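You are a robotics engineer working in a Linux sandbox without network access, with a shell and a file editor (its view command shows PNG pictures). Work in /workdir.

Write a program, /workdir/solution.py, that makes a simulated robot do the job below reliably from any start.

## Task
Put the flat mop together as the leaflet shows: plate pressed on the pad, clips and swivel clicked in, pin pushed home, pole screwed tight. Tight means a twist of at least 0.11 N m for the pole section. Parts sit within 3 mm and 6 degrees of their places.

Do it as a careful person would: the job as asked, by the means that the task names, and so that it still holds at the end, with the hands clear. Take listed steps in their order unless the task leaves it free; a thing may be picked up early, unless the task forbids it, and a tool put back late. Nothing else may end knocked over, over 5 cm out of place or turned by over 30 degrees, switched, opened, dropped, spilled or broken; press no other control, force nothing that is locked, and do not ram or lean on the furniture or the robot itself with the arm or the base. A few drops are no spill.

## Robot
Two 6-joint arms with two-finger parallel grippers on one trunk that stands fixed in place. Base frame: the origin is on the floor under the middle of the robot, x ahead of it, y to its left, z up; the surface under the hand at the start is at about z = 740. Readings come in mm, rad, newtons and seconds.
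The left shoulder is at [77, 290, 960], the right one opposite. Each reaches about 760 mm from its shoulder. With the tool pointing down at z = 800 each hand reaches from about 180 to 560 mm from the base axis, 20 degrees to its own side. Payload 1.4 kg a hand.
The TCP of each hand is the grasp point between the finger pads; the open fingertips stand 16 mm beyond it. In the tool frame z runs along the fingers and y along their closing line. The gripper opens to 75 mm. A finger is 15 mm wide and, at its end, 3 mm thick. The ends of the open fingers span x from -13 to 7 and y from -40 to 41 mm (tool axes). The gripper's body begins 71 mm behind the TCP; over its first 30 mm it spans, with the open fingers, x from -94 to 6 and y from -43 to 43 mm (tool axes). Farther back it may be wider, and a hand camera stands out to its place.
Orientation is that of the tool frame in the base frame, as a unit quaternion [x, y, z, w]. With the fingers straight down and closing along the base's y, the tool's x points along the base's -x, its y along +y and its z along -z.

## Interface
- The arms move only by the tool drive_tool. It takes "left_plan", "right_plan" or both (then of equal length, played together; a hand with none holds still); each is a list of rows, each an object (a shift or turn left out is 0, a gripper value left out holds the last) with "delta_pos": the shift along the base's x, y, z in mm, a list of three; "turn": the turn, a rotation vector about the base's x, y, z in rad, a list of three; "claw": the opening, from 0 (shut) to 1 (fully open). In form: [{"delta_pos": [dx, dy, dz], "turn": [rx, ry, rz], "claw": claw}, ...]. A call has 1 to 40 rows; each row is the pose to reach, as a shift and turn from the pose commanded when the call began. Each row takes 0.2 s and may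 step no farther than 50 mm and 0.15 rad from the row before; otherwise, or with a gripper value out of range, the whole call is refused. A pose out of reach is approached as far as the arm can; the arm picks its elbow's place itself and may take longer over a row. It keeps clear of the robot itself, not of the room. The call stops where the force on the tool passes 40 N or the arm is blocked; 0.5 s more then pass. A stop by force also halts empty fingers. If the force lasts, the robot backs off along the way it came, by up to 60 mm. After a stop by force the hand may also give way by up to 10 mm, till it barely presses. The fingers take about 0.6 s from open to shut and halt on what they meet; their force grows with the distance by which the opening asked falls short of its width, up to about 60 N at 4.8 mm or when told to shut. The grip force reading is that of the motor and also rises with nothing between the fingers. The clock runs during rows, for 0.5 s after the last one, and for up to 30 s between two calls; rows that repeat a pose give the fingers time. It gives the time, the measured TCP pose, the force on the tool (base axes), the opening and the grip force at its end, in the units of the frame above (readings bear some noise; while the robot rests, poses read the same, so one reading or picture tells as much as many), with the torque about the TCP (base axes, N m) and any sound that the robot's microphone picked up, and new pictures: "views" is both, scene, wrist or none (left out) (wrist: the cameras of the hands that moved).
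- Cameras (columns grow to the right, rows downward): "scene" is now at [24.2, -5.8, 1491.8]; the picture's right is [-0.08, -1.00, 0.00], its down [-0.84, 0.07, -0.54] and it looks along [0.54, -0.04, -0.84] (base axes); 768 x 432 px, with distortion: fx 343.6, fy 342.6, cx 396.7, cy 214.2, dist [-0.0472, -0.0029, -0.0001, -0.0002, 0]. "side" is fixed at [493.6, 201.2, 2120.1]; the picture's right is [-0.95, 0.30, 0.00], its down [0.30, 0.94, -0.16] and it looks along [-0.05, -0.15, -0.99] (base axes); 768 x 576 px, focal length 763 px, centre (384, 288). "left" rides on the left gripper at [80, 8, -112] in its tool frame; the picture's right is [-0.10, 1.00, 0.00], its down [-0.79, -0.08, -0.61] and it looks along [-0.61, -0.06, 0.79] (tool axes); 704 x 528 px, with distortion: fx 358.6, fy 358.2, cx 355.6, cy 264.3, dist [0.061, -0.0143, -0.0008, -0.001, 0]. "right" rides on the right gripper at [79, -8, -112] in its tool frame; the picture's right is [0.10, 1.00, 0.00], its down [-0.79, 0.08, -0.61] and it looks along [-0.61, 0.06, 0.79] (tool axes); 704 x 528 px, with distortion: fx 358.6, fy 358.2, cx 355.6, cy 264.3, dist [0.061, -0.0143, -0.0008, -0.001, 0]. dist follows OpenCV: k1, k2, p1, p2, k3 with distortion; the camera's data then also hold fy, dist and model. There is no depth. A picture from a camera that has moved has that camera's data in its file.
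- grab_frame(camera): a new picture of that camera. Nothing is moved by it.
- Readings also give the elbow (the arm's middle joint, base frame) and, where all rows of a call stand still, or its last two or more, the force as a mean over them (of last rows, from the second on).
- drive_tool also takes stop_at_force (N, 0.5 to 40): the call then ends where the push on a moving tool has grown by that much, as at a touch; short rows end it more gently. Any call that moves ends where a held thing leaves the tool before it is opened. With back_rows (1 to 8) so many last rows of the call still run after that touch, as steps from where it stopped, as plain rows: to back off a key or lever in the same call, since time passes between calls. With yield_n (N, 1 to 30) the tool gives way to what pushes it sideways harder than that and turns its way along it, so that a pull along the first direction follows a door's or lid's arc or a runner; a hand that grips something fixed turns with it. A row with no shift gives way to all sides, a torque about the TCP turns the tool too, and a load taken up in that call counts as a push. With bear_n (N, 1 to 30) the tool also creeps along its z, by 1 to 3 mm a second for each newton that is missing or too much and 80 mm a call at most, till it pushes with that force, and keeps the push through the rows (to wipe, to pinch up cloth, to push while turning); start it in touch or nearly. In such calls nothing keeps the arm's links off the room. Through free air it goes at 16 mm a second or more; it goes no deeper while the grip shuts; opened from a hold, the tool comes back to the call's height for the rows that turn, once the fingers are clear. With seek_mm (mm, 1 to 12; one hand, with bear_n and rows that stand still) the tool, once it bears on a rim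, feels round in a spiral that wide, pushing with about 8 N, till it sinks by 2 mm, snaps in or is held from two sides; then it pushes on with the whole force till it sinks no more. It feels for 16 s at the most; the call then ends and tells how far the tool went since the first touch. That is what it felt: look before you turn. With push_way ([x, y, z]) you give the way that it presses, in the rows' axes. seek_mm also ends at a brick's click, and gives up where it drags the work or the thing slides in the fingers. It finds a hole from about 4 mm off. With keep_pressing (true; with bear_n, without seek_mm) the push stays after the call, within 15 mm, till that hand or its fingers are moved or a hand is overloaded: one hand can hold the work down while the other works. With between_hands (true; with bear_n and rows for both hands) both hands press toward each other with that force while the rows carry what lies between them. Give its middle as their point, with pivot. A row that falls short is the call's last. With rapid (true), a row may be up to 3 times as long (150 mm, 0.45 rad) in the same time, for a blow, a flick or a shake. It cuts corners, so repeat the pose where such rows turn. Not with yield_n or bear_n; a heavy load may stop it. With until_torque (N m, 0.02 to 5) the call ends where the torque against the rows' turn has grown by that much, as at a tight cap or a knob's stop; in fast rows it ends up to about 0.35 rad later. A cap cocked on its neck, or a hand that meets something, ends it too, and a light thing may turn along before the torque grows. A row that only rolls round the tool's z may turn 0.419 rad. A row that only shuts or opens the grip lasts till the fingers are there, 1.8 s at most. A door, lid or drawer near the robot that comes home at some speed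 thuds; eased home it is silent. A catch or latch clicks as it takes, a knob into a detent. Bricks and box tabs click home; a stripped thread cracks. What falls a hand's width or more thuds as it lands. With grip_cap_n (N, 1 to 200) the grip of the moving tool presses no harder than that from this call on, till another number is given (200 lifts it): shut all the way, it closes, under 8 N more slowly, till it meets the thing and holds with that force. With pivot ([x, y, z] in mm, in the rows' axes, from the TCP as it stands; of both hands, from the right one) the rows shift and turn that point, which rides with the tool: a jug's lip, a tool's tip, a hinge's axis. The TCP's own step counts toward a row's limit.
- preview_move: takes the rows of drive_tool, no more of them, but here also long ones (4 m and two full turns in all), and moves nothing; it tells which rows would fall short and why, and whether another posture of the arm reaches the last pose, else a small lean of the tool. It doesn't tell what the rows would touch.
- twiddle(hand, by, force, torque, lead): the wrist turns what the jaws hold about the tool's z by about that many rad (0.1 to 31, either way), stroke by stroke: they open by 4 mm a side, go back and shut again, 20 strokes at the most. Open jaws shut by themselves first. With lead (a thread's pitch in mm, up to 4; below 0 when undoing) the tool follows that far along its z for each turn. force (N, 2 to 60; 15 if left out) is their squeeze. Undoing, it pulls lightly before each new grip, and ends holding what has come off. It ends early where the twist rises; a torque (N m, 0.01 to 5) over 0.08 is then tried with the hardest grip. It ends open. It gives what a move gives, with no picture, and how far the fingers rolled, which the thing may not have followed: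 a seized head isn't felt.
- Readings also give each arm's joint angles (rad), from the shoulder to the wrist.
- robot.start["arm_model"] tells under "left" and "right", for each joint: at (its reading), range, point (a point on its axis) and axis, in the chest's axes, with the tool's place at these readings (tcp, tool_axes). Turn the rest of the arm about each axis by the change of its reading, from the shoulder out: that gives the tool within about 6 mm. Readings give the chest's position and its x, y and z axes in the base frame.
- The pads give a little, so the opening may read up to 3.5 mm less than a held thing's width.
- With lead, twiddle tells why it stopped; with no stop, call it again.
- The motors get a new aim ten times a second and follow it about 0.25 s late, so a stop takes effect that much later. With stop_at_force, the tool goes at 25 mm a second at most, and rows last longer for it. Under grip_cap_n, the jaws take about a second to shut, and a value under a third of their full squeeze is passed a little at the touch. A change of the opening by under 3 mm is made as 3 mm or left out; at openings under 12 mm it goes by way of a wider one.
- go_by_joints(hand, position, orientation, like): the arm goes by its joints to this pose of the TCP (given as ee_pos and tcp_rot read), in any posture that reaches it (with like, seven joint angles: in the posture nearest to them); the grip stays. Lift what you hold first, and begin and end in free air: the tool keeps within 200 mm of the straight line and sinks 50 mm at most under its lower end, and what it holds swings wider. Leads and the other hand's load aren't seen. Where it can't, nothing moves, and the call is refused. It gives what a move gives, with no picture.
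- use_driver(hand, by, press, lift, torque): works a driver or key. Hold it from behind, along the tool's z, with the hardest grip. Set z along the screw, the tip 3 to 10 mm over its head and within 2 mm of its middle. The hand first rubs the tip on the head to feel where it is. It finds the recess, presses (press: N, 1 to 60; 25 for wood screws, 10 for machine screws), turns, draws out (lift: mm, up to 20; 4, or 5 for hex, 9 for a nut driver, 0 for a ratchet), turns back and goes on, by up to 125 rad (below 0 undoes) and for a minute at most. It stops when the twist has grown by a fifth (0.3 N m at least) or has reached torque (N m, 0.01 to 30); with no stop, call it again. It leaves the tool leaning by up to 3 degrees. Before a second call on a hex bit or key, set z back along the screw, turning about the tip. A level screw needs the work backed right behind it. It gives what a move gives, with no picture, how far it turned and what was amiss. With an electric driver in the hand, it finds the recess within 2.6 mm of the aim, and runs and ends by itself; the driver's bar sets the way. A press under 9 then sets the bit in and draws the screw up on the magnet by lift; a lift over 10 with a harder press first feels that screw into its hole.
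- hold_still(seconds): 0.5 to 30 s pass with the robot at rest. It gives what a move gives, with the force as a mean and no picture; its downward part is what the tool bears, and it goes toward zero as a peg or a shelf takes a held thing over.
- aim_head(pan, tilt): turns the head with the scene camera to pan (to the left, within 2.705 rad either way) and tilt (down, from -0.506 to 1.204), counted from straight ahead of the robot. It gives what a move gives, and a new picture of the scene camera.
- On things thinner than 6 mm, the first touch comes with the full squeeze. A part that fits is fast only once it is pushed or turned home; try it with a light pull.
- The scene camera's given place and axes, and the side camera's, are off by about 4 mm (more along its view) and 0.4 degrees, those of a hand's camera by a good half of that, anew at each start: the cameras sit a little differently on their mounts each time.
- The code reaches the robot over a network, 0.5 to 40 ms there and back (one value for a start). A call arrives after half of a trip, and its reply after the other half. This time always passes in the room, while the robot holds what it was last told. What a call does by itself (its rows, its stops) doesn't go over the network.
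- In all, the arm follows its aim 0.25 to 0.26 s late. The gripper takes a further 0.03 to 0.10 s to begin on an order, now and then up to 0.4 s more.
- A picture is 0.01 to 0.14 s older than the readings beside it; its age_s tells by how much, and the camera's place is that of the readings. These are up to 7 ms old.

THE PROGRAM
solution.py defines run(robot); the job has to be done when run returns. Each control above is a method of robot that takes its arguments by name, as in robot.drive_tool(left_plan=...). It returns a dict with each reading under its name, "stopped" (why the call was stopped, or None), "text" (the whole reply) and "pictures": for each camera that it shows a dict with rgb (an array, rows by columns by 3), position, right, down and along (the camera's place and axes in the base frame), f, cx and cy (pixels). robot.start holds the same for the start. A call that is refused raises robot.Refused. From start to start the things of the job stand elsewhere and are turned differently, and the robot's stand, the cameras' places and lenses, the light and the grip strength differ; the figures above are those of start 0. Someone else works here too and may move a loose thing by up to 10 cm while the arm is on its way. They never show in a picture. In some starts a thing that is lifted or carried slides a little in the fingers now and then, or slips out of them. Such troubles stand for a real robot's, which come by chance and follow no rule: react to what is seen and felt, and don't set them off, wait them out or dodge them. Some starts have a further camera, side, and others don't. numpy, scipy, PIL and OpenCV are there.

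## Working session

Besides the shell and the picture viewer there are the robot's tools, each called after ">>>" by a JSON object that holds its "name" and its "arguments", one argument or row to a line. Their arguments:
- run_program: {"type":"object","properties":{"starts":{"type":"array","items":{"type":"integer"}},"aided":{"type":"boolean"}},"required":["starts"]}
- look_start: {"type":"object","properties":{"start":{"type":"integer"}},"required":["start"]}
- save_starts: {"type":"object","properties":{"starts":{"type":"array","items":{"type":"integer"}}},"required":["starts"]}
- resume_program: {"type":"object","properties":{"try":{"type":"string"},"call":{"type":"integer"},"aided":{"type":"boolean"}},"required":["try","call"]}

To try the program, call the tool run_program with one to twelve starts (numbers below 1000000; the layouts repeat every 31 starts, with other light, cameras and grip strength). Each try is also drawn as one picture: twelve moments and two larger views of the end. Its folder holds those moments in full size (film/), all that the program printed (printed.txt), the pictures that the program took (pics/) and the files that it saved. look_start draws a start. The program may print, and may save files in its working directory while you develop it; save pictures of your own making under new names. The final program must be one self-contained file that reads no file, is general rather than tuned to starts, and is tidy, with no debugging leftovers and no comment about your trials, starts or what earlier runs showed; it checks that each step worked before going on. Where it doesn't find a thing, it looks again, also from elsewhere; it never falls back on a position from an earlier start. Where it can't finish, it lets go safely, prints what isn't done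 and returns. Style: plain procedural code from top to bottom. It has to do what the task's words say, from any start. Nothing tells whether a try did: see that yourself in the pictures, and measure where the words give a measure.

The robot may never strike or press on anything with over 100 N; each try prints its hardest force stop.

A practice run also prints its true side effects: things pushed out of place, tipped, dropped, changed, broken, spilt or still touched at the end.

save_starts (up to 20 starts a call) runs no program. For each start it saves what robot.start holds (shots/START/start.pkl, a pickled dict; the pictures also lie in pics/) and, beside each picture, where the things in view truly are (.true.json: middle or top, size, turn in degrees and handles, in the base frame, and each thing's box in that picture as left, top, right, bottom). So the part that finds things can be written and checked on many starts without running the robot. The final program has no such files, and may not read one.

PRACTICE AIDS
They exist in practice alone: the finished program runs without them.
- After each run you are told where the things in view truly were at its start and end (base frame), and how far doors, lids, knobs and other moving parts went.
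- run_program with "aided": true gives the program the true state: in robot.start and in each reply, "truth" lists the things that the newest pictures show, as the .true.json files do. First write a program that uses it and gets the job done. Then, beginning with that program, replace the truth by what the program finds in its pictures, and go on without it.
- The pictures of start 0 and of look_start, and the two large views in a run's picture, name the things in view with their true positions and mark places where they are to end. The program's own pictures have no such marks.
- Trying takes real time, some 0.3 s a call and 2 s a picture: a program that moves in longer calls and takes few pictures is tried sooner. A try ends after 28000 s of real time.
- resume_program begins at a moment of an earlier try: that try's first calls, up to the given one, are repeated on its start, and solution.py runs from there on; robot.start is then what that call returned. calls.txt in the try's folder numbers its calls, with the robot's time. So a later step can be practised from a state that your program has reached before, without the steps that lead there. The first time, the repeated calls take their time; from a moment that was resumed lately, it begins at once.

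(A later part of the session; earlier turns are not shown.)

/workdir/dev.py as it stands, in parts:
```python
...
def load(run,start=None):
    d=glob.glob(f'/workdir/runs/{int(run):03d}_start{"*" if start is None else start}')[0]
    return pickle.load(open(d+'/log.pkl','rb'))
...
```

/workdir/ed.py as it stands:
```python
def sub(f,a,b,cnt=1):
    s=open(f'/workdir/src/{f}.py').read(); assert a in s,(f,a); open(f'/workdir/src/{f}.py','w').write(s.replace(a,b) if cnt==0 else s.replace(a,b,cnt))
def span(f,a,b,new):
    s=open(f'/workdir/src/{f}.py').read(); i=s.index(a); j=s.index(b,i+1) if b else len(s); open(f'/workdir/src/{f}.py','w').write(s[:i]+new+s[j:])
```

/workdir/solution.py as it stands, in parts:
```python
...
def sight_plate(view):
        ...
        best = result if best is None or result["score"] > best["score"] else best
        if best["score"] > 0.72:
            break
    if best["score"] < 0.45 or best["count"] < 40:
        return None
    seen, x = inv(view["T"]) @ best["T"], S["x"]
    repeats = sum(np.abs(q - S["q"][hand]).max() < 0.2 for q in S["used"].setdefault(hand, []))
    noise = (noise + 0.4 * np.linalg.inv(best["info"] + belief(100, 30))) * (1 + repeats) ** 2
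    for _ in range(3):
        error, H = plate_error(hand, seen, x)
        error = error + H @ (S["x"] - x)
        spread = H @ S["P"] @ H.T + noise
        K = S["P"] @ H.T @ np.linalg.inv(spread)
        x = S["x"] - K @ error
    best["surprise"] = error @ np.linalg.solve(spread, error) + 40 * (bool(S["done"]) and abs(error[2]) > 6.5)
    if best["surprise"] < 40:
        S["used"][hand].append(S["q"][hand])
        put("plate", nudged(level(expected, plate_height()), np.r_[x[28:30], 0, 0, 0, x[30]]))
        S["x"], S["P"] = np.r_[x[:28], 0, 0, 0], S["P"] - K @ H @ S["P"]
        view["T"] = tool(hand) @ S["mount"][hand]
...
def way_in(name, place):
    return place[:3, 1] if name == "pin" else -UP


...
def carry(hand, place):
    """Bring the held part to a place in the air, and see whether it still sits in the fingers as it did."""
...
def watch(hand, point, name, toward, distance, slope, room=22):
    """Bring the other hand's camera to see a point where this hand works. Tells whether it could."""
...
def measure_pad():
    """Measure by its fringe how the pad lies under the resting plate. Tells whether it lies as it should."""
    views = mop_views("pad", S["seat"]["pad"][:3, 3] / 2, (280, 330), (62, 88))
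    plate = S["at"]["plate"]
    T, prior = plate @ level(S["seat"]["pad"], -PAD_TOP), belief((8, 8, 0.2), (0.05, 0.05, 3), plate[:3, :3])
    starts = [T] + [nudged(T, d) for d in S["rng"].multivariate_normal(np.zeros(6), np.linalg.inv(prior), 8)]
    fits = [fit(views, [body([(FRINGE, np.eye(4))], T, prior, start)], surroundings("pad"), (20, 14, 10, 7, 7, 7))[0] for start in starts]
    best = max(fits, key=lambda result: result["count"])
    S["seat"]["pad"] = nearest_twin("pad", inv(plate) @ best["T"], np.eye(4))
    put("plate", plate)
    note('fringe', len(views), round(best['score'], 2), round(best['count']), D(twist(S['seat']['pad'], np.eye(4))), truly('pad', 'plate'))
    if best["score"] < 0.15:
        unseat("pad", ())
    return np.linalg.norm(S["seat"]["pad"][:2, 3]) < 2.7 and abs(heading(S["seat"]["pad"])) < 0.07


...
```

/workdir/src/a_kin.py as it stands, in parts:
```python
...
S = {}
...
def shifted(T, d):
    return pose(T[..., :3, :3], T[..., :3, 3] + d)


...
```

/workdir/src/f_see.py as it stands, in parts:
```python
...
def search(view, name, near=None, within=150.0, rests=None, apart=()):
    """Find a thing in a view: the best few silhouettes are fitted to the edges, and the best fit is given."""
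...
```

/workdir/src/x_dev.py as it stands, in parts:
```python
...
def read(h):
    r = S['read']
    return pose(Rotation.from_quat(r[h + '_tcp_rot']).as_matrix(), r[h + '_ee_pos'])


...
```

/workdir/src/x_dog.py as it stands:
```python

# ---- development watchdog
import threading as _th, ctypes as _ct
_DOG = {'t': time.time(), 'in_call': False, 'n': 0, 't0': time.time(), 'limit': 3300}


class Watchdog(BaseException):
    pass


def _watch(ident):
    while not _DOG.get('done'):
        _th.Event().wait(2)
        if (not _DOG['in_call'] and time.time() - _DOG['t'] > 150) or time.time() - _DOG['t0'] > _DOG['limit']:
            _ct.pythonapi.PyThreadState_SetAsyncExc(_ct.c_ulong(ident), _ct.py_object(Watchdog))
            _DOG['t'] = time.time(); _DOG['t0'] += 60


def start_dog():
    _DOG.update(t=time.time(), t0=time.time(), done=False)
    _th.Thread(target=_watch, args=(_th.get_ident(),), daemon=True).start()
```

```bash
cd /workdir && cat src/f_see.py
```

```text
# ---------------------------------------------------------------- looking

TAN = np.array([138.0, 130.0, 105.0])
TALL = ("leaflet", "pole", "socket", "holder")


def polygons(view, point_sets):
    return [cv2.convexHull(project(view, points).astype(np.float32))[:, 0] for points in point_sets
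            if ((points - view["T"][:3, 3]) @ view["T"][:3, 2]).max() > 20]


def paint(size, outlines, grow=0):
    image = np.zeros(size, np.uint8)
    for outline in outlines:
        cv2.fillConvexPoly(image, np.round(outline * 8).astype(np.int32), 1, cv2.LINE_8, 3)
    return cv2.dilate(image, np.ones((2 * grow + 1,) * 2, np.uint8)) > 0


def silhouette(view, names, grow):
    sets = [apply(S["at"][name], s["points"]) for name in names if name in S["at"] for s in form_of(name)["solids"]]
    return paint(view["free"].shape, polygons(view, sets), grow)


def hide_robot(view, camera):
    """Mark what the robot's own parts cover in a view."""
    for hand in HANDS:
        sets = [apply(tool(hand), piece) for piece in gripper_pieces(hand, S["opening"][hand])]
        view["free"][paint(view["free"].shape, polygons(view, sets), 3 if hand == camera else 6)] = 0
        if hand != camera:
            centres, radii = (a[0][40:] if a.ndim > 1 else a[40:] for a in arm_balls(hand, S["q"][hand][None], hand_balls(hand, 75)))
            depth = (centres - view["T"][:3, 3]) @ view["T"][:3, 2]
            for uv, radius, z in zip(project(view, centres), radii, depth):
                if z > 40:
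                    cv2.circle(view["free"], (round(uv[0]), round(uv[1])), round((radius + 4) * view["f"][0] / z), 0, -1)
    h, w = view["free"].shape
    pixels, eye = np.mgrid[2:h:4, 2:w:4].reshape(2, -1).T[:, ::-1], view["T"][:3, 3]
    shelf = crosses([SHELF], eye, eye + rays(view, pixels), 2.0, np.inf).reshape(len(range(2, h, 4)), -1)
    view["free"][cv2.resize(shelf.view(np.uint8), (w, h), interpolation=cv2.INTER_NEAREST) > 0] = 0


def balance(view, camera):
    """Take the camera's colour cast and brightness out, by the table's colour, and sort the pixels by colour."""
    h, w = view["free"].shape
    grid = np.mgrid[4:w:8, 4:h:8].reshape(2, -1).T
    bare = (view["free"] > 0) & ~silhouette(view, S["at"], 4)
    grid = grid[bare[grid[:, 1], grid[:, 0]] & (table_margin(on_level(view, grid, TABLE)) > 20)]
    L = np.log(view["rgb"][grid[:, 1], grid[:, 0]] + 1)
    gain = S["gain"].get(camera, np.ones(3))
    for width in (0.09,) if camera in S["gain"] else (0.16, 0.07):
        d = L + np.log(gain / TAN)
        tan = (np.abs(d - d[:, 1:2]).max(1) < width) & (d[:, 1] > -1)
        if tan.sum() > 60:
            gain = S["gain"][camera] = gain / np.exp(np.median(d[tan], axis=0))
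    view["rgb"] *= gain.astype(np.float32)
    L = np.log((cv2.GaussianBlur(view["rgb"], (0, 0), 0.6 if camera == "scene" else 1.0) + 4) / (TAN + 4))
    red, blue, light = L[..., 0] - L[..., 1], L[..., 2] - L[..., 1], L[..., 1]
    pale = (blue > 0.13) & (red > -0.33) & (red < 0.1)
    view["is"] = {"teal": (red <= -0.33) & (blue > 0.1), "red": red > 0.38, "wood": (red > 0.09) & (blue < -0.07),
                  "grey": pale & (light < 0.12) & (light > -1.1), "white": pale & (light > -0.05),
                  "table": (np.abs(red) < 0.08) & (np.abs(blue) < 0.06) & (light > -0.5)}
    bright = cv2.findContours(((blue > 0.08) & (light > 0.28)).astype(np.uint8), cv2.RETR_EXTERNAL, cv2.CHAIN_APPROX_SIMPLE)[0]
    view["is"]["paper"] = cv2.drawContours(np.zeros((h, w), np.uint8), bright, -1, 1, -1) > 0
    view["light"] = light
    return view


def head_view():
    view = make_view(call("grab_frame", camera="scene")["pictures"]["scene"])
    hide_robot(view, "scene")
    return dict(balance(view, "scene"), reach=5)


def hand_view(hand):
    picture = call("grab_frame", camera=hand)["pictures"][hand]
    view = dict(make_view(picture), T=tool(hand) @ S["mount"][hand], hand=hand)
    hide_robot(view, hand)
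    return balance(view, hand)


def find_table(view):
    """The table's top as a rectangle, from the pixels of its colour."""
    count, labels, stats, _ = cv2.connectedComponentsWithStats(
        cv2.morphologyEx((view["is"]["table"] & (view["free"] > 0)).astype(np.uint8), cv2.MORPH_OPEN, np.ones((9, 9))))
    if count < 2:
        raise Trouble("the table isn't in sight")
    pieces = 1 + np.flatnonzero(stats[1:, 4] > 0.06 * stats[1:, 4].max())
    points = on_level(view, np.argwhere(np.isin(labels, pieces))[:, ::-1], TABLE)
    centre, size, angle = cv2.minAreaRect(points[:, :2].astype(np.float32))
    S["table"] = pose(spin(2, math.radians(angle)), (*centre, TABLE)), np.array(size) / 2


def support_at(point, name):
    """The height of what a thing would rest on here."""
    tops = [TABLE]
    for other, half, top in (("pad", (175, 57), PAD_TOP), ("plate", (165, 47), PLATE_TOP)):
        if other in S["at"] and name not in (other, "pad", "leaflet", "holder") and not holder_of(other):
            if (np.abs(apply(inv(S["at"][other]), point)[:2]) < half).all():
                tops.append(S["at"][other][2, 3] + top)
    return max(tops)


def resting(name, R, point):
    """The pose of a thing that rests, turned like this, with its middle over a point."""
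    upright_pole = name == "pole" and R[2, 2] > 0.9
    height = (TABLE + 12 if upright_pole else support_at(point, name)) + foot_of(name, R)
    return pose(R, np.r_[(point - R @ middle_of(name))[:2], height])


def surroundings(*names):
    return [(form_of(name), T) for name, T in S["at"].items() if name not in names]


def own_pixels(view, name, apart=()):
    """The pixels that have a thing's colour and aren't explained by other things, and those that can't tell."""
    form, known = form_of(name), [other for other in S["at"] if other != name and other not in apart]
    own = view["is"][form["colour"]].copy()
    alike = [other for other in known if form_of(other)["colour"] == form["colour"] or other in ("leaflet", "pole")]
    grow = 3 if "hand" not in view else 7
    unknown = (view["free"] == 0) | (own & silhouette(view, alike, grow)) | silhouette(view, set(known) & set(TALL), 0)
    if form["colour"] in ("grey", "teal"):
        edging = silhouette(view, [other for other in known if other in ("pad", "plate", "socket")], grow)
        bare_pad = silhouette(view, {"pad"} & set(known), grow) & ~silhouette(view, {"plate"} & set(known), 0)
        solid = cv2.morphologyEx(own.astype(np.uint8), cv2.MORPH_OPEN, np.ones((2 * grow - 1,) * 2)) > 0
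        if form["colour"] == "grey" and bare_pad.any():
            solid &= ~bare_pad | (view["light"] < np.median(view["light"][bare_pad]) - 0.4)
        own &= ~edging | solid
    return own & ~unknown, unknown


def overlap(view, name, T, own, unknown):
    """How well a thing's silhouette and the pixels of its colour round it cover each other (0 to 1)."""
    outlines = polygons(view, [apply(T, s["points"]) for s in form_of(name)["painted"]])
    inside, around = (paint(own.shape, outlines, grow) & ~unknown for grow in (0, 15))
    return (inside & own).sum() / max(1, (inside | (around & own)).sum())


def candidates(view, name, near=None, within=150.0, rests=None, apart=()):
    """Poses at which a thing's silhouette matches the pixels of its colour, the best first, with their scores."""
    form, (own, unknown) = form_of(name), own_pixels(view, name, apart)
    count, labels, stats, centres = cv2.connectedComponentsWithStats(own.astype(np.uint8))
    anchor = form["painted"][0]["points"].mean(0) if name in ("pole", "leaflet") else middle_of(name)
    found = []
    for k in 1 + np.argsort(-stats[1:, 4])[:14]:
        for order, rest in enumerate(rests or rests_of(name)):
            half_turn = abs(rest[2, 2]) > 0.99 and name not in ("pin", "leaflet")
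            yaws = np.arange(0, math.pi if half_turn else 2 * math.pi, math.radians({"plate": 7.5, "pad": 7.5, "pole": 3}.get(name, 15)))
            yaws = np.radians(np.arange(-130, -49, 5)) if name == "leaflet" else yaws[:1] if name == "pole" and half_turn else yaws
            for yaw in yaws:
                match = match_silhouette(view, name, spin(2, yaw) @ rest, anchor, centres[k], stats[k, 4], own, unknown, near, within)
                if match is None:
                    break
                found.append((match[0] - 0.03 * order, match[1], k))
    return sorted(found, key=lambda f: -f[0])


def match_silhouette(view, name, R, anchor, pixel, area, own, unknown, near, within):
    T = resting(name, R, on_level(view, [pixel], TABLE + 15)[0])
    for _ in range(2):
        spot = apply(T, anchor)
        T = resting(name, R, apply(T, middle_of(name)) + on_level(view, [pixel], spot[2])[0] - spot)
    middle = apply(T, middle_of(name))
    out_of_reach = name in PARTS and min(np.linalg.norm((middle - arm_base(hand))[:2]) for hand in HANDS) > 770
    if out_of_reach or table_margin(middle) < -40 or (near is not None and np.linalg.norm((middle - near)[:2]) > within):
        return None
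    outlines = polygons(view, [apply(T, s["points"]) for s in form_of(name)["painted"]])
    size = sum(cv2.contourArea(outline) for outline in outlines)
    if not outlines or not 0.1 * size < area < 12 * size:
        return None
    scale = min(1.0, 26 / math.sqrt(size))
    rim_, slack = 3, max(4, round(0.5 * math.sqrt(size) * scale))
    low = np.floor(np.vstack(outlines).min(0) * scale) - rim_ - 1
    width, height = (np.ceil(np.vstack(outlines).max(0) * scale) + rim_ + 2 - low).astype(int)
    shapes = [(outline * scale - low) * 3 + 1 for outline in outlines]
    inside, around = (cv2.resize(paint((3 * height, 3 * width), shapes, grow).astype(np.float32), (width, height),
                                 interpolation=cv2.INTER_AREA) for grow in (0, 3 * rim_))
    M = np.array([[scale, 0, slack - low[0]], [0, scale, slack - low[1]]])
    hits, blind = (cv2.warpAffine(mask.view(np.uint8), M, (width + 2 * slack, height + 2 * slack), flags=cv2.INTER_NEAREST,
                                  borderValue=border).astype(np.float32) for mask, border in ((own, 0), (unknown, 1)))
    score = (cv2.matchTemplate(hits, 3 * inside - around, cv2.TM_CCORR) + 1.3 * cv2.matchTemplate(blind, inside, cv2.TM_CCORR)) / inside.sum() - 1
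    _, best, _, where = cv2.minMaxLoc(score)
    spot = apply(T, anchor)
    moved = on_level(view, project(view, spot[None]) + (np.array(where) - slack) / scale, spot[2])[0]
    return best, resting(name, R, middle + moved - spot)


def search(view, name, near=None, within=150.0, rests=None, apart=()):
    """Find a thing in a view: the best few silhouettes are fitted to the edges, and the best fit is given."""
    close, best = "hand" in view, None
    found = candidates(view, name, near, within, rests, apart)
    for match, T, _ in [f for f in found[:6 if close else 3] if f[0] > max(0.05, found[0][0] - 0.25)]:
        for lean in (0.8, 15) if close and kind_of(name) in ("socket", "clip", "fork", "pin") else (0.8,) if close else (0.2,):
            prior = belief((12, 12, max(lean / 2, 2 if close else 1)), (lean, lean, 12))
            reaches = (14, 10, 7, 5, 3, 2, 2) if close else (5, 4, 3, 2, 2)
            result = fit_one(view, form_of(name), T, prior, surroundings(name, *apart), reaches)
            result.update(match=match, merit=result["score"] + (0.4 if close else 1.5) * match - 0.1 * (lean > 1))
            if best is None or result["merit"] > best["merit"]:
                best = result
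            if result["score"] > 0.75:
                break
    return best


def survey(view, names):
    """Find these things in a view of the head's camera, the big ones first. Gives how well each was matched."""
    before, matches = {name: S["at"].pop(name) for name in names if name in S["at"]}, {}
    for name in names:
        for rests in ([rest_like(name, before[name]) if name in before else rests_of(name)[0]], None):
            result = search(view, name, rests=rests, apart=S["seat"] if name == "plate" else ())
            if result and result["match"] > (0.55 if rests and kind_of(name) in RESTS else 0.15):
                S["at"][name], matches[name] = result["T"], result["match"]
                break
    S["overview"] = view
    return matches
```

```bash
cd /workdir && for d in runs/041_start* runs/043_start* runs/044_start*; do grep -a "\] fringe" $d/printed.txt | python3 -c "
import sys,re,numpy as np
for l in sys.stdin:
    v=re.search(r'\[([^\[\]]*)\] <',l.split('fringe')[1])
    d=np.array(v.group(1).split(),float)
    t=re.findall(r'<(\w+) \[([^\]]*)\] (\S+)',l)
    p={n:np.array(c.split(','),float) for n,c,y in t}
    print('$d'[5:], l.split()[0], 'meas %.1f'%np.hypot(*d[:2]), d[:2], 'ang',d[5], 'true %.1f'%np.linalg.norm((p['pad']-p['plate'])[:2]) if len(p)==2 else '')
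"; done
```

```text
041_start1 [77 meas 1.1 [ 0.15 -1.04] ang 0.02 true 1.4
041_start10 [99 meas 0.8 [0.44 0.71] ang 0.07 true 1.0
041_start11 [145 meas 1.3 [-0.04 -1.3 ] ang 0.19 true 1.4
041_start12 [117 meas 2.1 [ 0.87 -1.86] ang -0.17 true 3.0
041_start13 [142 meas 0.5 [0.28 0.37] ang 0.34 true 0.0
041_start2 [120 meas 1.4 [ 1.2  -0.79] ang -0.22 true 1.0
041_start4 [110 meas 2.0 [1.98 0.13] ang -0.03 true 1.4
041_start5 [132 meas 1.4 [-0.1  -1.41] ang -0.35 true 1.0
041_start6 [95 meas 1.8 [ 0.3  -1.76] ang 0.28 true 1.4
041_start7 [166 meas 1.9 [ 0.79 -1.68] ang 0.12 true 2.0
041_start8 [86 meas 1.1 [0.45 1.  ] ang 0.2 true 1.0
041_start9 [84 meas 0.6 [-0.48  0.43] ang -0.46 true 1.0
043_start14 [84 meas 0.8 [ 0.69 -0.31] ang 0.15 true 1.0
043_start15 [130 meas 1.3 [-0.61  1.1 ] ang 0.09 true 1.4
043_start16 [83 meas 3.1 [2.76 1.35] ang -0.08 true 2.0
043_start16 [192 meas 0.7 [ 0.62 -0.24] ang 0.02 true 1.4
043_start17 [93 meas 0.9 [0.07 0.86] ang -0.02 true 1.4
043_start18 [76 meas 0.5 [-0.04  0.46] ang 0.47 true 1.0
043_start19 [98 meas 0.6 [ 0.57 -0.31] ang -0.13 true 0.0
043_start20 [121 meas 1.4 [0.44 1.29] ang 0.13 true 1.4
043_start21 [84 meas 1.3 [-0.48 -1.23] ang 0.37 true 1.0
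043_start22 [90 meas 2.5 [-0.82 -2.36] ang 0.16 true 2.2
043_start24 [98 meas 0.7 [-0.72 -0.11] ang -0.19 true 1.0
043_start25 [76 meas 0.3 [ 0.14 -0.21] ang -0.05 true 1.0
044_start14 [76 meas 0.9 [0.26 0.91] ang 0.03 true 1.0
044_start18 [90 meas 0.5 [-0.51  0.2 ] ang 0.03 true 1.0
044_start20 [88 meas 1.2 [-0.89  0.76] ang 0.27 true 1.0
044_start23 [183 meas 1.8 [-1.75 -0.08] ang -0.08 true 2.2
044_start25 [88 meas 1.1 [ 0.01 -1.1 ] ang -0.04 true 1.4
044_start26 [98 meas 2.1 [-1.67  1.21] ang 0.23 true 1.4
044_start27 [93 meas 2.7 [-1.47  2.23] ang 0.13 true 2.0
044_start28 [237 meas 4.0 [ 3.88 -1.06] ang 0.16 true 2.0
044_start28 [333 meas 1.2 [1.19 0.28] ang 0.21 true 3.2
044_start29 [99 meas 1.3 [0.93 0.84] ang 0.59 true 1.0
044_start30 [83 meas 1.3 [-1.05  0.69] ang -0.09 true 1.4
044_start31 [176 meas 4.2 [ 4.15 -0.71] ang 0.08 true 5.0
044_start31 [279 meas 1.8 [-0.68 -1.65] ang -0.33 true 2.0
044_start34 [86 meas 0.6 [ 0.55 -0.22] ang -0.14 true 1.0
044_start34 [118 meas 0.9 [ 0.87 -0.25] ang -0.09 true 1.0
```

```bash
cd /workdir && cat > t91.py <<'EOF'
import sys,re,glob,pickle,numpy as np,math
for d in sorted(glob.glob('runs/04[134]_start*')):
    txt=open(d+'/printed.txt',errors='ignore').read()
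    fr=[l for l in txt.splitlines() if '] fringe' in l]
    if not fr: continue
    l=fr[-1]; call=int(l.split()[0][1:])
    v=re.search(r'\[([^\[\]]*)\] <',l.split('fringe')[1]); m=np.array(v.group(1).split(),float)[:2]
    L=pickle.load(open(d+'/log.pkl','rb'))
    seen=set(); out=[]
    yaw0=None
    for e in L[call:]:
        t={x['name']:x for x in e.get('truth') or []}
        if 'mop pad' in t and 'mop plate' in t and t['mop plate']['centre'][2]==761:
            k=(tuple(t['mop pad']['centre']),tuple(t['mop plate']['centre']))
            if k in seen: continue
            seen.add(k)
            T=e['S']['at']['plate']; dd=np.array(k[0])-np.array(k[1])
            out.append((T[:2,:2].T@dd[:2]))
    del L
    out=np.array(out)
    if len(out): print(d[5:], 'n',len(out),'meas',m,'true',out.mean(0).round(2),'norms %.1f %.1f'%(np.hypot(*m),np.hypot(*out.mean(0))))
EOF
python3 t91.py
```

```text
041_start1 n 15 meas [ 0.15 -1.04] true [ 0.29 -0.87] norms 1.1 0.9
041_start10 n 15 meas [0.44 0.71] true [1.2 0.7] norms 0.8 1.4
041_start11 n 15 meas [-0.04 -1.3 ] true [ 0.08 -1.35] norms 1.3 1.3
041_start12 n 31 meas [ 0.87 -1.86] true [ 0.99 -1.79] norms 2.1 2.0
041_start13 n 17 meas [0.28 0.37] true [0.2  0.46] norms 0.5 0.5
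041_start2 n 11 meas [ 1.2  -0.79] true [ 1.06 -0.98] norms 1.4 1.4
041_start4 n 30 meas [1.98 0.13] true [1.67 0.01] norms 2.0 1.7
041_start5 n 15 meas [-0.1  -1.41] true [ 0.63 -1.56] norms 1.4 1.7
041_start6 n 14 meas [ 0.3  -1.76] true [ 0.39 -1.66] norms 1.8 1.7
041_start7 n 2 meas [ 0.79 -1.68] true [ 1.16 -1.63] norms 1.9 2.0
041_start8 n 30 meas [0.45 1.  ] true [0.61 0.21] norms 1.1 0.6
041_start9 n 16 meas [-0.48  0.43] true [-0.77  0.32] norms 0.6 0.8
043_start14 n 1 meas [ 0.69 -0.31] true [ 0.58 -0.81] norms 0.8 1.0
043_start15 n 24 meas [-0.61  1.1 ] true [-0.17  0.96] norms 1.3 1.0
043_start16 n 15 meas [ 0.62 -0.24] true [ 0.69 -0.51] norms 0.7 0.9
043_start17 n 15 meas [0.07 0.86] true [-0.64  0.5 ] norms 0.9 0.8
043_start18 n 9 meas [-0.04  0.46] true [0.67 0.43] norms 0.5 0.8
043_start19 n 14 meas [ 0.57 -0.31] true [ 0.98 -0.15] norms 0.6 1.0
043_start20 n 5 meas [0.44 1.29] true [0.49 1.01] norms 1.4 1.1
043_start21 n 17 meas [-0.48 -1.23] true [-0.79 -1.35] norms 1.3 1.6
043_start22 n 22 meas [-0.82 -2.36] true [-0.26 -2.27] norms 2.5 2.3
043_start24 n 18 meas [-0.72 -0.11] true [-0.42 -0.04] norms 0.7 0.4
043_start25 n 6 meas [ 0.14 -0.21] true [1.03 0.22] norms 0.3 1.0
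044_start14 n 13 meas [0.26 0.91] true [0.08 0.87] norms 0.9 0.9
044_start18 n 32 meas [-0.51  0.2 ] true [0.24 0.29] norms 0.5 0.4
044_start20 n 10 meas [-0.89  0.76] true [-0.45  0.77] norms 1.2 0.9
044_start23 n 18 meas [-1.75 -0.08] true [-1.85 -0.09] norms 1.8 1.9
044_start25 n 15 meas [ 0.01 -1.1 ] true [ 0.38 -1.15] norms 1.1 1.2
044_start26 n 18 meas [-1.67  1.21] true [-0.31  1.06] norms 2.1 1.1
044_start27 n 16 meas [-1.47  2.23] true [-0.88  2.28] norms 2.7 2.4
044_start28 n 14 meas [1.19 0.28] true [2.45 0.54] norms 1.2 2.5
044_start29 n 9 meas [0.93 0.84] true [1.16 0.79] norms 1.3 1.4
044_start30 n 25 meas [-1.05  0.69] true [-1.1   0.42] norms 1.3 1.2
044_start31 n 12 meas [-0.68 -1.65] true [-0.65 -1.74] norms 1.8 1.9
044_start34 n 17 meas [ 0.87 -0.25] true [1.22 0.01] norms 0.9 1.2
```

```bash
cd /workdir && PYTHONPATH=. python3 - <<'EOF'
from ed import *
sub('j_steps', '''    for _ in range(3):
        goal = S["at"]["plate"] @ seat
        carry(hand, shifted(goal, -(depth + 20) * way_in(name, goal)))
        if name == "pole" and watch(''', '''    found = name != "pole"
    for _ in range(3):
        goal = S["at"]["plate"] @ seat
        carry(hand, shifted(goal, -(depth + 20) * way_in(name, goal)))
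        if (name == "pole" or not found) and watch(''')
sub('j_steps', '    found = name != "pole"\n', '    found = True\n')
sub('j_steps', '[:2, 3]) < 2.7 and', '[:2, 3]) < 2.5 and')
EOF
cat > final.py <<'EOF'
import ast, re, sys, collections
names = 'a_kin b_shapes b_parts c_plan d_vision e_robot f_see g_find h_grasp i_handle j_steps'.split()
text = ''.join(open(f'/workdir/src/{n}.py').read() for n in names)
text = ''.join(l for l in text.splitlines(True) if not re.match(r'\s*note\(', l))
assert not re.search(r'\bnote\(|truly\(|\bD\(', text)
tree = ast.parse(text)
open('/workdir/solution.py', 'w').write(text)
loads = collections.Counter(n.id for n in ast.walk(tree) if isinstance(n, ast.Name) and isinstance(n.ctx, ast.Load))
top = []
for node in tree.body:
    if isinstance(node, (ast.FunctionDef, ast.ClassDef)): top.append(node.name)
    elif isinstance(node, (ast.Import, ast.ImportFrom)): top += [(a.asname or a.name).split('.')[0] for a in node.names]
    else: top += [n.id for n in ast.walk(node) if isinstance(n, ast.Name) and isinstance(n.ctx, ast.Store) and isinstance(node, ast.Assign) and any(n in ast.walk(t) for t in node.targets)]
print('unused top:', [n for n in top if not loads[n]])
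print('twice:', [n for n, c in collections.Counter(top).items() if c > 1])
import builtins
for f in ast.walk(tree):
    if isinstance(f, ast.FunctionDef):
        st = {n.id for n in ast.walk(f) if isinstance(n, ast.Name) and isinstance(n.ctx, ast.Store)} | {a.arg for g in ast.walk(f) if isinstance(g, ast.arguments) for a in g.args + g.kwonlyargs + [x for x in (g.vararg, g.kwarg) if x]}
        st |= {g.name for g in ast.walk(f) if isinstance(g, (ast.FunctionDef, ast.ExceptHandler)) and g is not f and g.name}
        ld = {n.id for n in ast.walk(f) if isinstance(n, ast.Name) and isinstance(n.ctx, ast.Load)}
        if st - ld - {'_'}: print('unused local', f.name, st - ld - {'_'})
        if f in tree.body and ld - st - set(top) - set(dir(builtins)): print('undefined', f.name, ld - st - set(top) - set(dir(builtins)))
        if f in tree.body and (st & set(top)): print('shadows', f.name, st & set(top))
print('lines', text.count('\n'), 'longest', max(map(len, text.splitlines())), 'over150', sum(len(l) > 150 for l in text.splitlines()))
EOF
python3 final.py; cat src/a_kin.py
```

```text
unused top: ['time', 'tilt_of', 'run']
twice: []
shadows turned {'about'}
unused local press {'trouble'}
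unused local candidates {'count', 'labels'}
shadows match_silhouette {'spot'}
shadows grasp_table {'carry'}
shadows by_relay {'carry'}
shadows pick_costs {'carry'}
unused local prepare {'matches'}
unused local screw_pole {'stroke'}
lines 2923 longest 160 over150 1
import itertools
import math
import re
import time

import cv2
import numpy as np
from scipy.linalg import block_diag
from scipy.spatial import ConvexHull
from scipy.spatial.transform import Rotation

UP = np.array([0.0, 0.0, 1.0])
EX = np.array([1.0, 0.0, 0.0])
EY = np.array([0.0, 1.0, 0.0])
HANDS = ("left", "right")
SIDE = {"left": 1.0, "right": -1.0}
OTHER = {"left": "right", "right": "left"}
TABLE = 740.0
S = {}


class Trouble(Exception):
    """A step went wrong; it may be tried again after a fresh look."""


# ---------------------------------------------------------------- geometry


def unit(v):
    return np.asarray(v, float) / np.linalg.norm(v)


def rot(v):
    return cv2.Rodrigues(np.asarray(v, float))[0]


def rotvec(R):
    return Rotation.from_matrix(R[:3, :3]).as_rotvec()


def spin(axis, angle):
    """Rotation matrices about the x, y or z axis (0, 1, 2) for one angle or an array of them."""
    angle = np.asarray(angle, float)
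    i, j = (axis + 1) % 3, (axis + 2) % 3
    R = np.zeros(angle.shape + (3, 3))
    R[..., axis, axis] = 1
    R[..., i, i] = R[..., j, j] = np.cos(angle)
    R[..., j, i] = np.sin(angle)
    R[..., i, j] = -R[..., j, i]
    return R


def pose(R=None, p=None):
    R, p = np.eye(3) if R is None else np.asarray(R), np.zeros(3) if p is None else np.asarray(p)
    T = np.zeros(np.broadcast_shapes(R.shape[:-2], p.shape[:-1]) + (4, 4))
    T[..., :3, :3], T[..., :3, 3], T[..., 3, 3] = R, p, 1
    return T


def inv(T):
    R = np.swapaxes(T[..., :3, :3], -1, -2)
    return pose(R, -(R @ T[..., :3, 3:])[..., 0])


def apply(T, points):
    return np.asarray(points, float) @ T[:3, :3].T + T[:3, 3]


def shifted(T, d):
    return pose(T[..., :3, :3], T[..., :3, 3] + d)


def turned(T, v, about):
    R = rot(v)
    return pose(R @ T[:3, :3], about + R @ (T[:3, 3] - about))


def twist(T, T0):
    return np.r_[T[:3, 3] - T0[:3, 3], rotvec(T[:3, :3] @ T0[:3, :3].T)]


def nudged(T, d):
    return pose(rot(d[3:]) @ T[:3, :3], T[:3, 3] + d[:3])


def heading(T):
    return math.atan2(T[1, 0], T[0, 0])


def level(T, z):
    return pose(spin(2, heading(T)), (T[0, 3], T[1, 3], z))


def wrap(a, period=2 * math.pi):
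    return (a + period / 2) % period - period / 2


def tilt_of(T):
    return math.acos(min(1.0, max(-1.0, T[2, 2])))


def skew(v):
    return np.array([[0, -v[2], v[1]], [v[2], 0, -v[0]], [-v[1], v[0], 0]])


def frame(z, y):
    z = unit(z)
    x = unit(np.cross(y, z))
    return np.column_stack([x, np.cross(z, x), z])


# ---------------------------------------------------------------- arm kinematics
# An arm's calibration: base shift (0-2, mm), base lean (3-4), joint offsets (5-10), and the sag of the
# shoulder, elbow and wrist (11-13).

SHOULDER_OUT, UPPER_ARM, WRIST_DROP = 20.0, 264.0, 74.0
FOREARM, FOREARM_ANGLE = math.hypot(245, 60), math.atan2(60, 245)
WRIST_TO_TCP = np.array([44.0, 0.0, 166.3])
TOOL_DOWN = np.diag([-1.0, 1.0, -1.0])
Q_LOW = np.array([-1.9, -1.2, 0.25, -1.536, 0.3, -2.059])
Q_HIGH = np.array([1.75, 1.9, 2.85, 1.536, 2.84, 2.059])
STIFFNESS = np.array([80.0, 80.0, 80.0, 10.0, 10.0, 10.0])
FRICTION = np.radians([0.2, 0.55, 0.4, 0.27, 0.35, 0.35])
MOST_LEAD = (128.0, 0.345)


def arm_base(hand):
    return np.array([60.0, 300.0 * SIDE[hand], 960.0])


def chain(hand, q):
    """Shoulder, elbow, pitch joint and wrist centre of the nominal arm, its tool pose, the forearm's root and the wrist's motor."""
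    s = SIDE[hand]
    R = spin(2, -s * q[..., 0])
    shoulder = arm_base(hand) + R[..., 0] * SHOULDER_OUT
    R = R @ spin(1, q[..., 1])
    elbow = shoulder + R[..., 2] * UPPER_ARM
    R = R @ spin(1, q[..., 2] - math.pi / 2)
    root, pitch = elbow + R @ (35.0, 0.0, 60.0), elbow + R @ (245.0, 0.0, 60.0)
    R = R @ spin(1, q[..., 3] - math.pi / 2)
    wrist, motor = pitch - R[..., 2] * WRIST_DROP, pitch + R @ (58.0, 0.0, -WRIST_DROP)
    R = R @ spin(0, s * (q[..., 4] - math.pi / 2)) @ spin(2, s * q[..., 5]) @ TOOL_DOWN
    return shoulder, elbow, pitch, wrist, pose(R, wrist + R @ WRIST_TO_TCP), root, motor


def nominal_joints(hand, T):
    """The elbow-up joint angles of the nominal arm for tool poses, and whether it is long enough."""
    s = SIDE[hand]
    w = T[..., :3, 3] - T[..., :3, :3] @ WRIST_TO_TCP - arm_base(hand)
    azimuth = np.arctan2(w[..., 1], w[..., 0])
    M = spin(2, -azimuth) @ T[..., :3, :3] @ TOOL_DOWN
    pitch = np.arctan2(M[..., 0, 2], M[..., 2, 2])
    r = np.hypot(w[..., 0], w[..., 1]) - SHOULDER_OUT + WRIST_DROP * np.sin(pitch)
    h = w[..., 2] + WRIST_DROP * np.cos(pitch)
    d = np.clip(np.hypot(r, h), 60, UPPER_ARM + FOREARM - 0.01)
    q1 = np.arctan2(r, h) - np.arccos((d * d + UPPER_ARM ** 2 - FOREARM ** 2) / (2 * d * UPPER_ARM))
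    q2 = np.arccos((d * d - UPPER_ARM ** 2 - FOREARM ** 2) / (2 * FOREARM * UPPER_ARM)) + FOREARM_ANGLE
    q = np.stack([-s * azimuth, q1, q2, wrap(pitch - q1 - q2 + math.pi),
                  math.pi / 2 - s * np.arcsin(np.clip(M[..., 1, 2], -1, 1)), s * np.arctan2(M[..., 1, 0], M[..., 1, 1])], -1)
    return q, (d > 61) & (d < UPPER_ARM + FOREARM - 5)


def joint_error(q, c):
    """How far the links truly stand from the motors' readings: offsets and sag under their own weight."""
    pitch, side = q[..., 1] + q[..., 2] + q[..., 3] - math.pi, q[..., 4] - math.pi / 2
    wrist = -np.sin(pitch) * (1 + 0.5 * np.cos(side))
    elbow = 4.6 * np.sin(q[..., 1] + q[..., 2] - FOREARM_ANGLE) + wrist
    zero = np.zeros_like(pitch)
    return c[5:11] + np.stack([zero, c[11] * (elbow + 8.2 * np.sin(q[..., 1]) - 8.5), c[12] * (elbow - 4.5), c[13] * wrist,
                               -0.5 * c[13] * np.sin(side) * np.cos(pitch), zero], -1)


def base_error(hand, c):
    return shifted(turned(np.eye(4), (c[3], c[4], 0), arm_base(hand)), c[:3])


def calibration(hand, x=None):
    return (S["x"] if x is None else x)[14 * HANDS.index(hand):][:14]


def tool_at(hand, q, x=None):
    """Where the tool truly is at these joint readings."""
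    c = calibration(hand, x)
    return base_error(hand, c) @ chain(hand, q + joint_error(q, c))[4]


def joints_for(hand, T, margin=0.04):
    """The joint readings at which the tool truly has these poses, and whether the arm can take them."""
    c = calibration(hand)
    true, ok = nominal_joints(hand, inv(base_error(hand, c)) @ T)
    q = true - joint_error(true - joint_error(true, c), c)
    return q, ok & (q > Q_LOW + margin).all(-1) & (q < Q_HIGH - margin).all(-1) & (q[..., 2] > 0.45)


def tip_slopes(hand, q):
    return (chain(hand, q[:, None] + 1e-4 * np.eye(6))[4][..., :3, 3] - chain(hand, q[:, None])[4][..., :3, 3]) / 1e-4


def softness(hand, q, way):
    """How many mm the tool gives along a way for each newton, for an array of joint readings."""
    return ((tip_slopes(hand, q) @ way) ** 2 / STIFFNESS).sum(1) / 1000


def bearable(hand, q, force):
    """The share of a force that the arm can bring in these postures before its command leads too far."""
    A, B = chain(hand, q)[4], chain(hand, q + tip_slopes(hand, q) @ force / STIFFNESS / 1000)[4]
    turn = np.arccos(np.clip((np.einsum("nij,nij->n", A[:, :3, :3], B[:, :3, :3]) - 1) / 2, -1, 1))
    return 1 / np.maximum(1, np.maximum(np.linalg.norm(A[:, :3, 3] - B[:, :3, 3], axis=1) / MOST_LEAD[0], turn / MOST_LEAD[1]))


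def jacobian(hand, q):
    T = tool_at(hand, q)
    return np.array([twist(U, T) for U in tool_at(hand, q + 1e-5 * np.eye(6))]).T / 1e-5
```

```bash
cd /workdir && sed -n 88,260p src/e_robot.py; grep -n "carry" src/h_grasp.py; awk 'length>150' solution.py; grep -n "time\b" src/x_dog.py | head -3
```

```text
def follow(hand, path, speed=40.0, opening=None, rest=0):
    rows = timed(hand, path, speed)
    send({hand: (np.vstack([rows] + [rows[-1]] * rest), opening)})


WEIGHTS = {"plate": 2.0, "pole": 0.8}
PARK = np.array([-1.5, -0.25, 1.5, 1.25, math.pi / 2, 0.0])
RUN_UP = 18.0


def parked(hand):
    return np.abs(S["q"][hand] - PARK).max() < 0.1


def park(hand):
    """Take an arm out to its side. If one of its moves was cut short, its command is set afresh there."""
    S["busy"].discard(hand)
    if not parked(hand):
        follow(hand, route(hand, PARK, S["opening"][hand]), 42.0)
    if hand in S["adrift"]:
        S["adrift"].discard(hand)
        note('adrift', np.degrees(S['q'][hand] - PARK))
        T = chain(hand, PARK)[4]
        call("go_by_joints", hand=hand, position=T[:3, 3].tolist(), orientation=Rotation.from_matrix(T[:3, :3]).as_quat().tolist(),
             like=np.insert(PARK, 2, 0.0).tolist())
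        S["cmd"][hand], S["aim"][hand] = PARK, T
        note('afresh', np.degrees(S['q'][hand] - PARK))


def travel(hand, goal, opening=None):
    """Go to a posture by a clear way; the other arm makes room first, unless it has work there."""
    if OTHER[hand] not in S["busy"]:
        park(OTHER[hand])
    path = route(hand, goal, max(S["opening"][hand], opening or 0))
    follow(hand, led(hand, path), 28.0 if S["load"][hand] else 42.0, opening, rest=1)
    if np.linalg.norm(tool(hand)[:3, 3] - tool_at(hand, goal)[:3, 3]) > 25:
        raise Trouble(f"the {hand} arm didn't get to its place")


def give(hand, q, force, moment=(0, 0, 0)):
    """How far the joints' command has to lead for the tool to push (N) and twist (N m) like this."""
    return jacobian(hand, q).T @ np.r_[np.asarray(force) / 1000, moment] / STIFFNESS


def sag(hand, q):
    return give(hand, q, UP * WEIGHTS.get(S["load"][hand][0], 0.0)) if S["load"][hand] else np.zeros(6)


def led(hand, path):
    """Commands that make the joints follow a path in spite of their friction and the load."""
    lift, last, rows = sag(hand, path[-1]), S["q"][hand], []
    lag = np.clip(S["cmd"][hand] - last - lift, -1.4 * FRICTION, 1.4 * FRICTION)
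    for q in path:
        moving = np.abs(q - last) > 0.007
        lag, last = np.where(moving, 0.85 * np.sign(q - last) * FRICTION, lag), np.where(moving, q, last)
        rows.append(q + lift + lag)
    return np.array(rows)


def posture(hand, T):
    q, ok = joints_for(hand, T, 0.0)
    if not ok:
        raise Trouble(f"out of the {hand} arm's reach")
    return q


def miss(hand, T):
    return np.linalg.norm(twist(T, tool(hand)) * (1, 1, 0.6, 40, 40, 40))


def slide(hand, T, speed=10.0, opening=None, free=True):
    """Move the tool along a straight line."""
    path = straight(hand, tool(hand), T, speed)
    if path is None:
        raise Trouble(f"no straight way for the {hand} arm")
    if len(path) > 2:
        path = np.insert(path, -1, 0.3 * path[-2] + 0.7 * path[-1], axis=0)
    send({hand: (led(hand, path[1:]), opening)})
    if free and miss(hand, T) > 14:
        raise Trouble(f"something is in the {hand} hand's way")


def come_in(hand, T, way, beyond=0.0, bias=0.0, start=-RUN_UP):
    """Draw back from a pose and run up to it in one even stroke, so that every joint arrives sliding.

    Gives what the joints lack at the end; that is the bias for the next stroke.
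    """
    z = np.r_[start, np.arange(start, beyond - 0.5, 2.0), beyond, beyond][:, None]
    q, ok = joints_for(hand, shifted(T, z * way), 0.0)
    if not ok.all():
        raise Trouble(f"out of the {hand} arm's reach")
    slope = (posture(hand, T) - posture(hand, shifted(T, -6 * way))) / 6
    wind_up = np.maximum(0, 1.8 * FRICTION - 12 * np.abs(slope)) * np.clip((z + 6) / 12, -1, 0)
    rows = q + sag(hand, q[-1]) + bias + np.sign(slope) * (FRICTION * np.clip((z + 15) / 3, -1, 1) + wind_up)
    send({hand: (np.vstack([timed(hand, rows[:1], 9.0), rows[1:]]), None)})
    if not beyond and miss(hand, T) > 14:
        raise Trouble(f"something is in the {hand} hand's way")
    return q[-1] - S["q"][hand]


def set_grip(hand, opening, **options):
    send({hand: (np.array([S["cmd"][hand]] * 3), opening)}, **options)


def leaning(hand, T, force, moment=(0, 0, 0)):
    """The command that asks for a pose and, on top of it, a push (N) and a twist (N m) at the tool's point."""
    q = posture(hand, T)
    lead = give(hand, q, force, moment)
    d = twist(*chain(hand, np.array([q + lead, q]))[4])
    lead /= max(1, np.linalg.norm(d[:3]) / MOST_LEAD[0], np.linalg.norm(d[3:]) / MOST_LEAD[1])
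    return np.clip(q + sag(hand, q) + lead + np.clip(lead, -FRICTION, FRICTION), Q_LOW + 0.005, Q_HIGH - 0.005)


def press(*pushes, ramp=4.0):
    """Build up pushes (hand, pose, force, twist) slowly and hold them. Tells whether the arms could."""
    try:
        plans = {}
        for hand, *push in pushes:
            goal = leaning(hand, *push)
            d = twist(*chain(hand, np.array([goal, S["cmd"][hand]]))[4])
            count = math.ceil(max(1, np.linalg.norm(d[:3]) / (2 * ramp), np.linalg.norm(d[3:]) / (0.015 * ramp)))
            plans[hand] = np.vstack([np.linspace(S["cmd"][hand], goal, count + 1)[1:], goal, goal]), None
        send(plans, True)
    except Trouble as trouble:
        note('press failed', trouble)
        return False
    return True


def clear_the_view():
    """Raise both hands above everything and swing the arms out to the sides."""
    for stage in ("up", "out"):
        plans = {}
        for hand in HANDS:
            T = tool(hand)
            if stage == "up":
                out = unit((T[:3, 3] - arm_base(hand)) * (1, 1, 0))
                goal = turned(shifted(T, UP * (1085 - T[2, 3])), np.cross(out, UP) * 0.6, T[:3, 3] * (1, 1, 0) + 1085 * UP)
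                d = twist(goal, T)
                path = joints_for(hand, np.array([nudged(T, d * np.r_[[k] * 3, [k ** 1.5] * 3]) for k in np.linspace(0.1, 1, 10)]))[0]
                path = np.clip(path, Q_LOW + 0.02, Q_HIGH - 0.02)
            else:
                path = [np.r_[S["q"][hand][0], PARK[1:]], PARK]
            plans[hand] = (timed(hand, path, 40.0), 75.0)
        send(plans)


def begin(robot):
    degree = math.radians(1)
    mean = np.r_[0, 0, 0, np.array([0, -0.3, 0, 0.35, 0.3, 0, 0, 0, 0.03, 0.02, 0.7]) * degree]
    spread = np.diag(np.r_[1, 1, 1, np.array([0.2, 0.3, 0.6, 0.5, 0.5, 2.5, 2.5, 2, 0.03, 0.06, 0.2]) * degree] ** 2)
    shared = np.diag(np.r_[10, 10, 1.5, np.zeros(11)] ** 2)
    S.clear()
    S.update(robot=robot, sounds=[], rng=np.random.default_rng(0), table=(pose(None, (450, 0, TABLE)), np.array([200.0, 450.0])),
             x=np.r_[mean, mean, 0, 0, 0], P=block_diag(np.block([[spread + shared, shared], [shared, spread + shared]]), np.eye(3)),
             **{key: {} for key in ("at", "seat", "read", "q", "opening", "force", "torque", "gain", "mount", "used", "width")},
             **{key: set() for key in ("seen", "upset", "busy", "adrift", "done")}, load=dict.fromkeys(HANDS))
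    take_readings(robot.start)
    S["aim"], S["cmd"] = dict(S["read"]), dict(S["q"])
    for hand in HANDS:
        S["mount"][hand] = inv(S["read"][hand]) @ camera_pose(robot.start["pictures"][hand])
5:# last move and for carrying. A grasp is a pinch with the tool turned somehow about the closing line.
28:             @ pose(None, (0, 0, -7)), width, last, carry)
29:            for point, axis, width, last, carry in PINCHES[kind] for s in (1, -1)
32:    return dict(zip(("T", "width", "last", "carry"), map(np.array, zip(*rows))))
171:    carry = GRASPS[kind_of(name)]["carry"]
172:    result = {hand: (np.full(len(carry), np.inf), np.tile(np.eye(4), (len(carry), 1, 1))) for hand in HANDS}
175:        then = min((cost + carry + handling_costs(hand, name, place, cost < cost[from_above].min(initial=np.inf) + 3)).min()
192:    carry = GRASPS[kind_of(name)]["carry"]
193:    here = {hand: handling_costs(hand, name, S["at"][name], np.isfinite(carry)) + carry for hand in HANDS}
    return fit([head_view()], [body(mop_pieces("pole"), T, belief((8, 8, 3), (0.5, 0.5, 5)))], surroundings("plate", *S["seat"]), (5, 5, 5, 4, 3, 2, 2))[0]["T"]
4:_DOG = {'t': time.time(), 'in_call': False, 'n': 0, 't0': time.time(), 'limit': 3300}
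14:        if (not _DOG['in_call'] and time.time() - _DOG['t'] > 150) or time.time() - _DOG['t0'] > _DOG['limit']:
16:            _DOG['t'] = time.time(); _DOG['t0'] += 60
```

```bash
cd /workdir && grep -n '#' solution.py | grep -v '# ------' | cut -c1-170 | head -60; grep -n -i "start \|run \|trial\|tried\|debug\|truth\|print(\|open(\|pickle" solution.py | grep '"""\|#\|print\|open(\|truth' | cut -c1-170
```

```text
113:# An arm's calibration: base shift (0-2, mm), base lean (3-4), joint offsets (5-10), and the sag of the
114:# shoulder, elbow and wrist (11-13).
217:# A shape is a set of convex solids and of edge samples. An edge sample has a core point, a tangent,
218:# a rounding radius, the normals of its two faces and a kind.
302:# The parts (mm). Upright parts have their origin in the middle of their foot; the pin has it where its
303:# shaft, which points along y, leaves the head.
330:# The ways in which each thing can rest, as turns from upright, the likeliest first.
411:# The shelf that carries the arms, and the room round it that the robot itself keeps its hands out of.
828:# The arms are commanded by joint angles, which are turned into rows of the nominal tool pose.
1289:# Every close look at the resting plate refines the arms' calibration (a Kalman filter whose last three
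1290:# states are the plate's shift and turn on the table).
1590:# A pinch is a point of a part for the fingertips, a closing line, the width there, and its cost for the
1591:# last move and for carrying. A grasp is a pinch with the tool turned somehow about the closing line.
1608:# Where the mop is to lie: across the left arm's reach for the clips, and then nearly end on, so that the hands can face each other.
2038:# For each kind of part, in mm: how deep its seat is, how well it has to be lined up, how much may be left to go in the end,
2039:# how far it may then be off the seat's line, and how far past the rim the pushes are aimed.
23:    """A step went wrong; it may be tried again after a fresh look."""
994:    """Draw back from a pose and run up to it in one even stroke, so that every joint arrives sliding.
2102:    """Run up to a gap before a target, stroke after stroke, till the held part arrives in line. Gives the tool's pose and the bias."""
2921:        print("The hands could not be taken clear:", trouble)
2923:    print("Not done: " + ", ".join(missing) if missing else "The mop is put together.")
```

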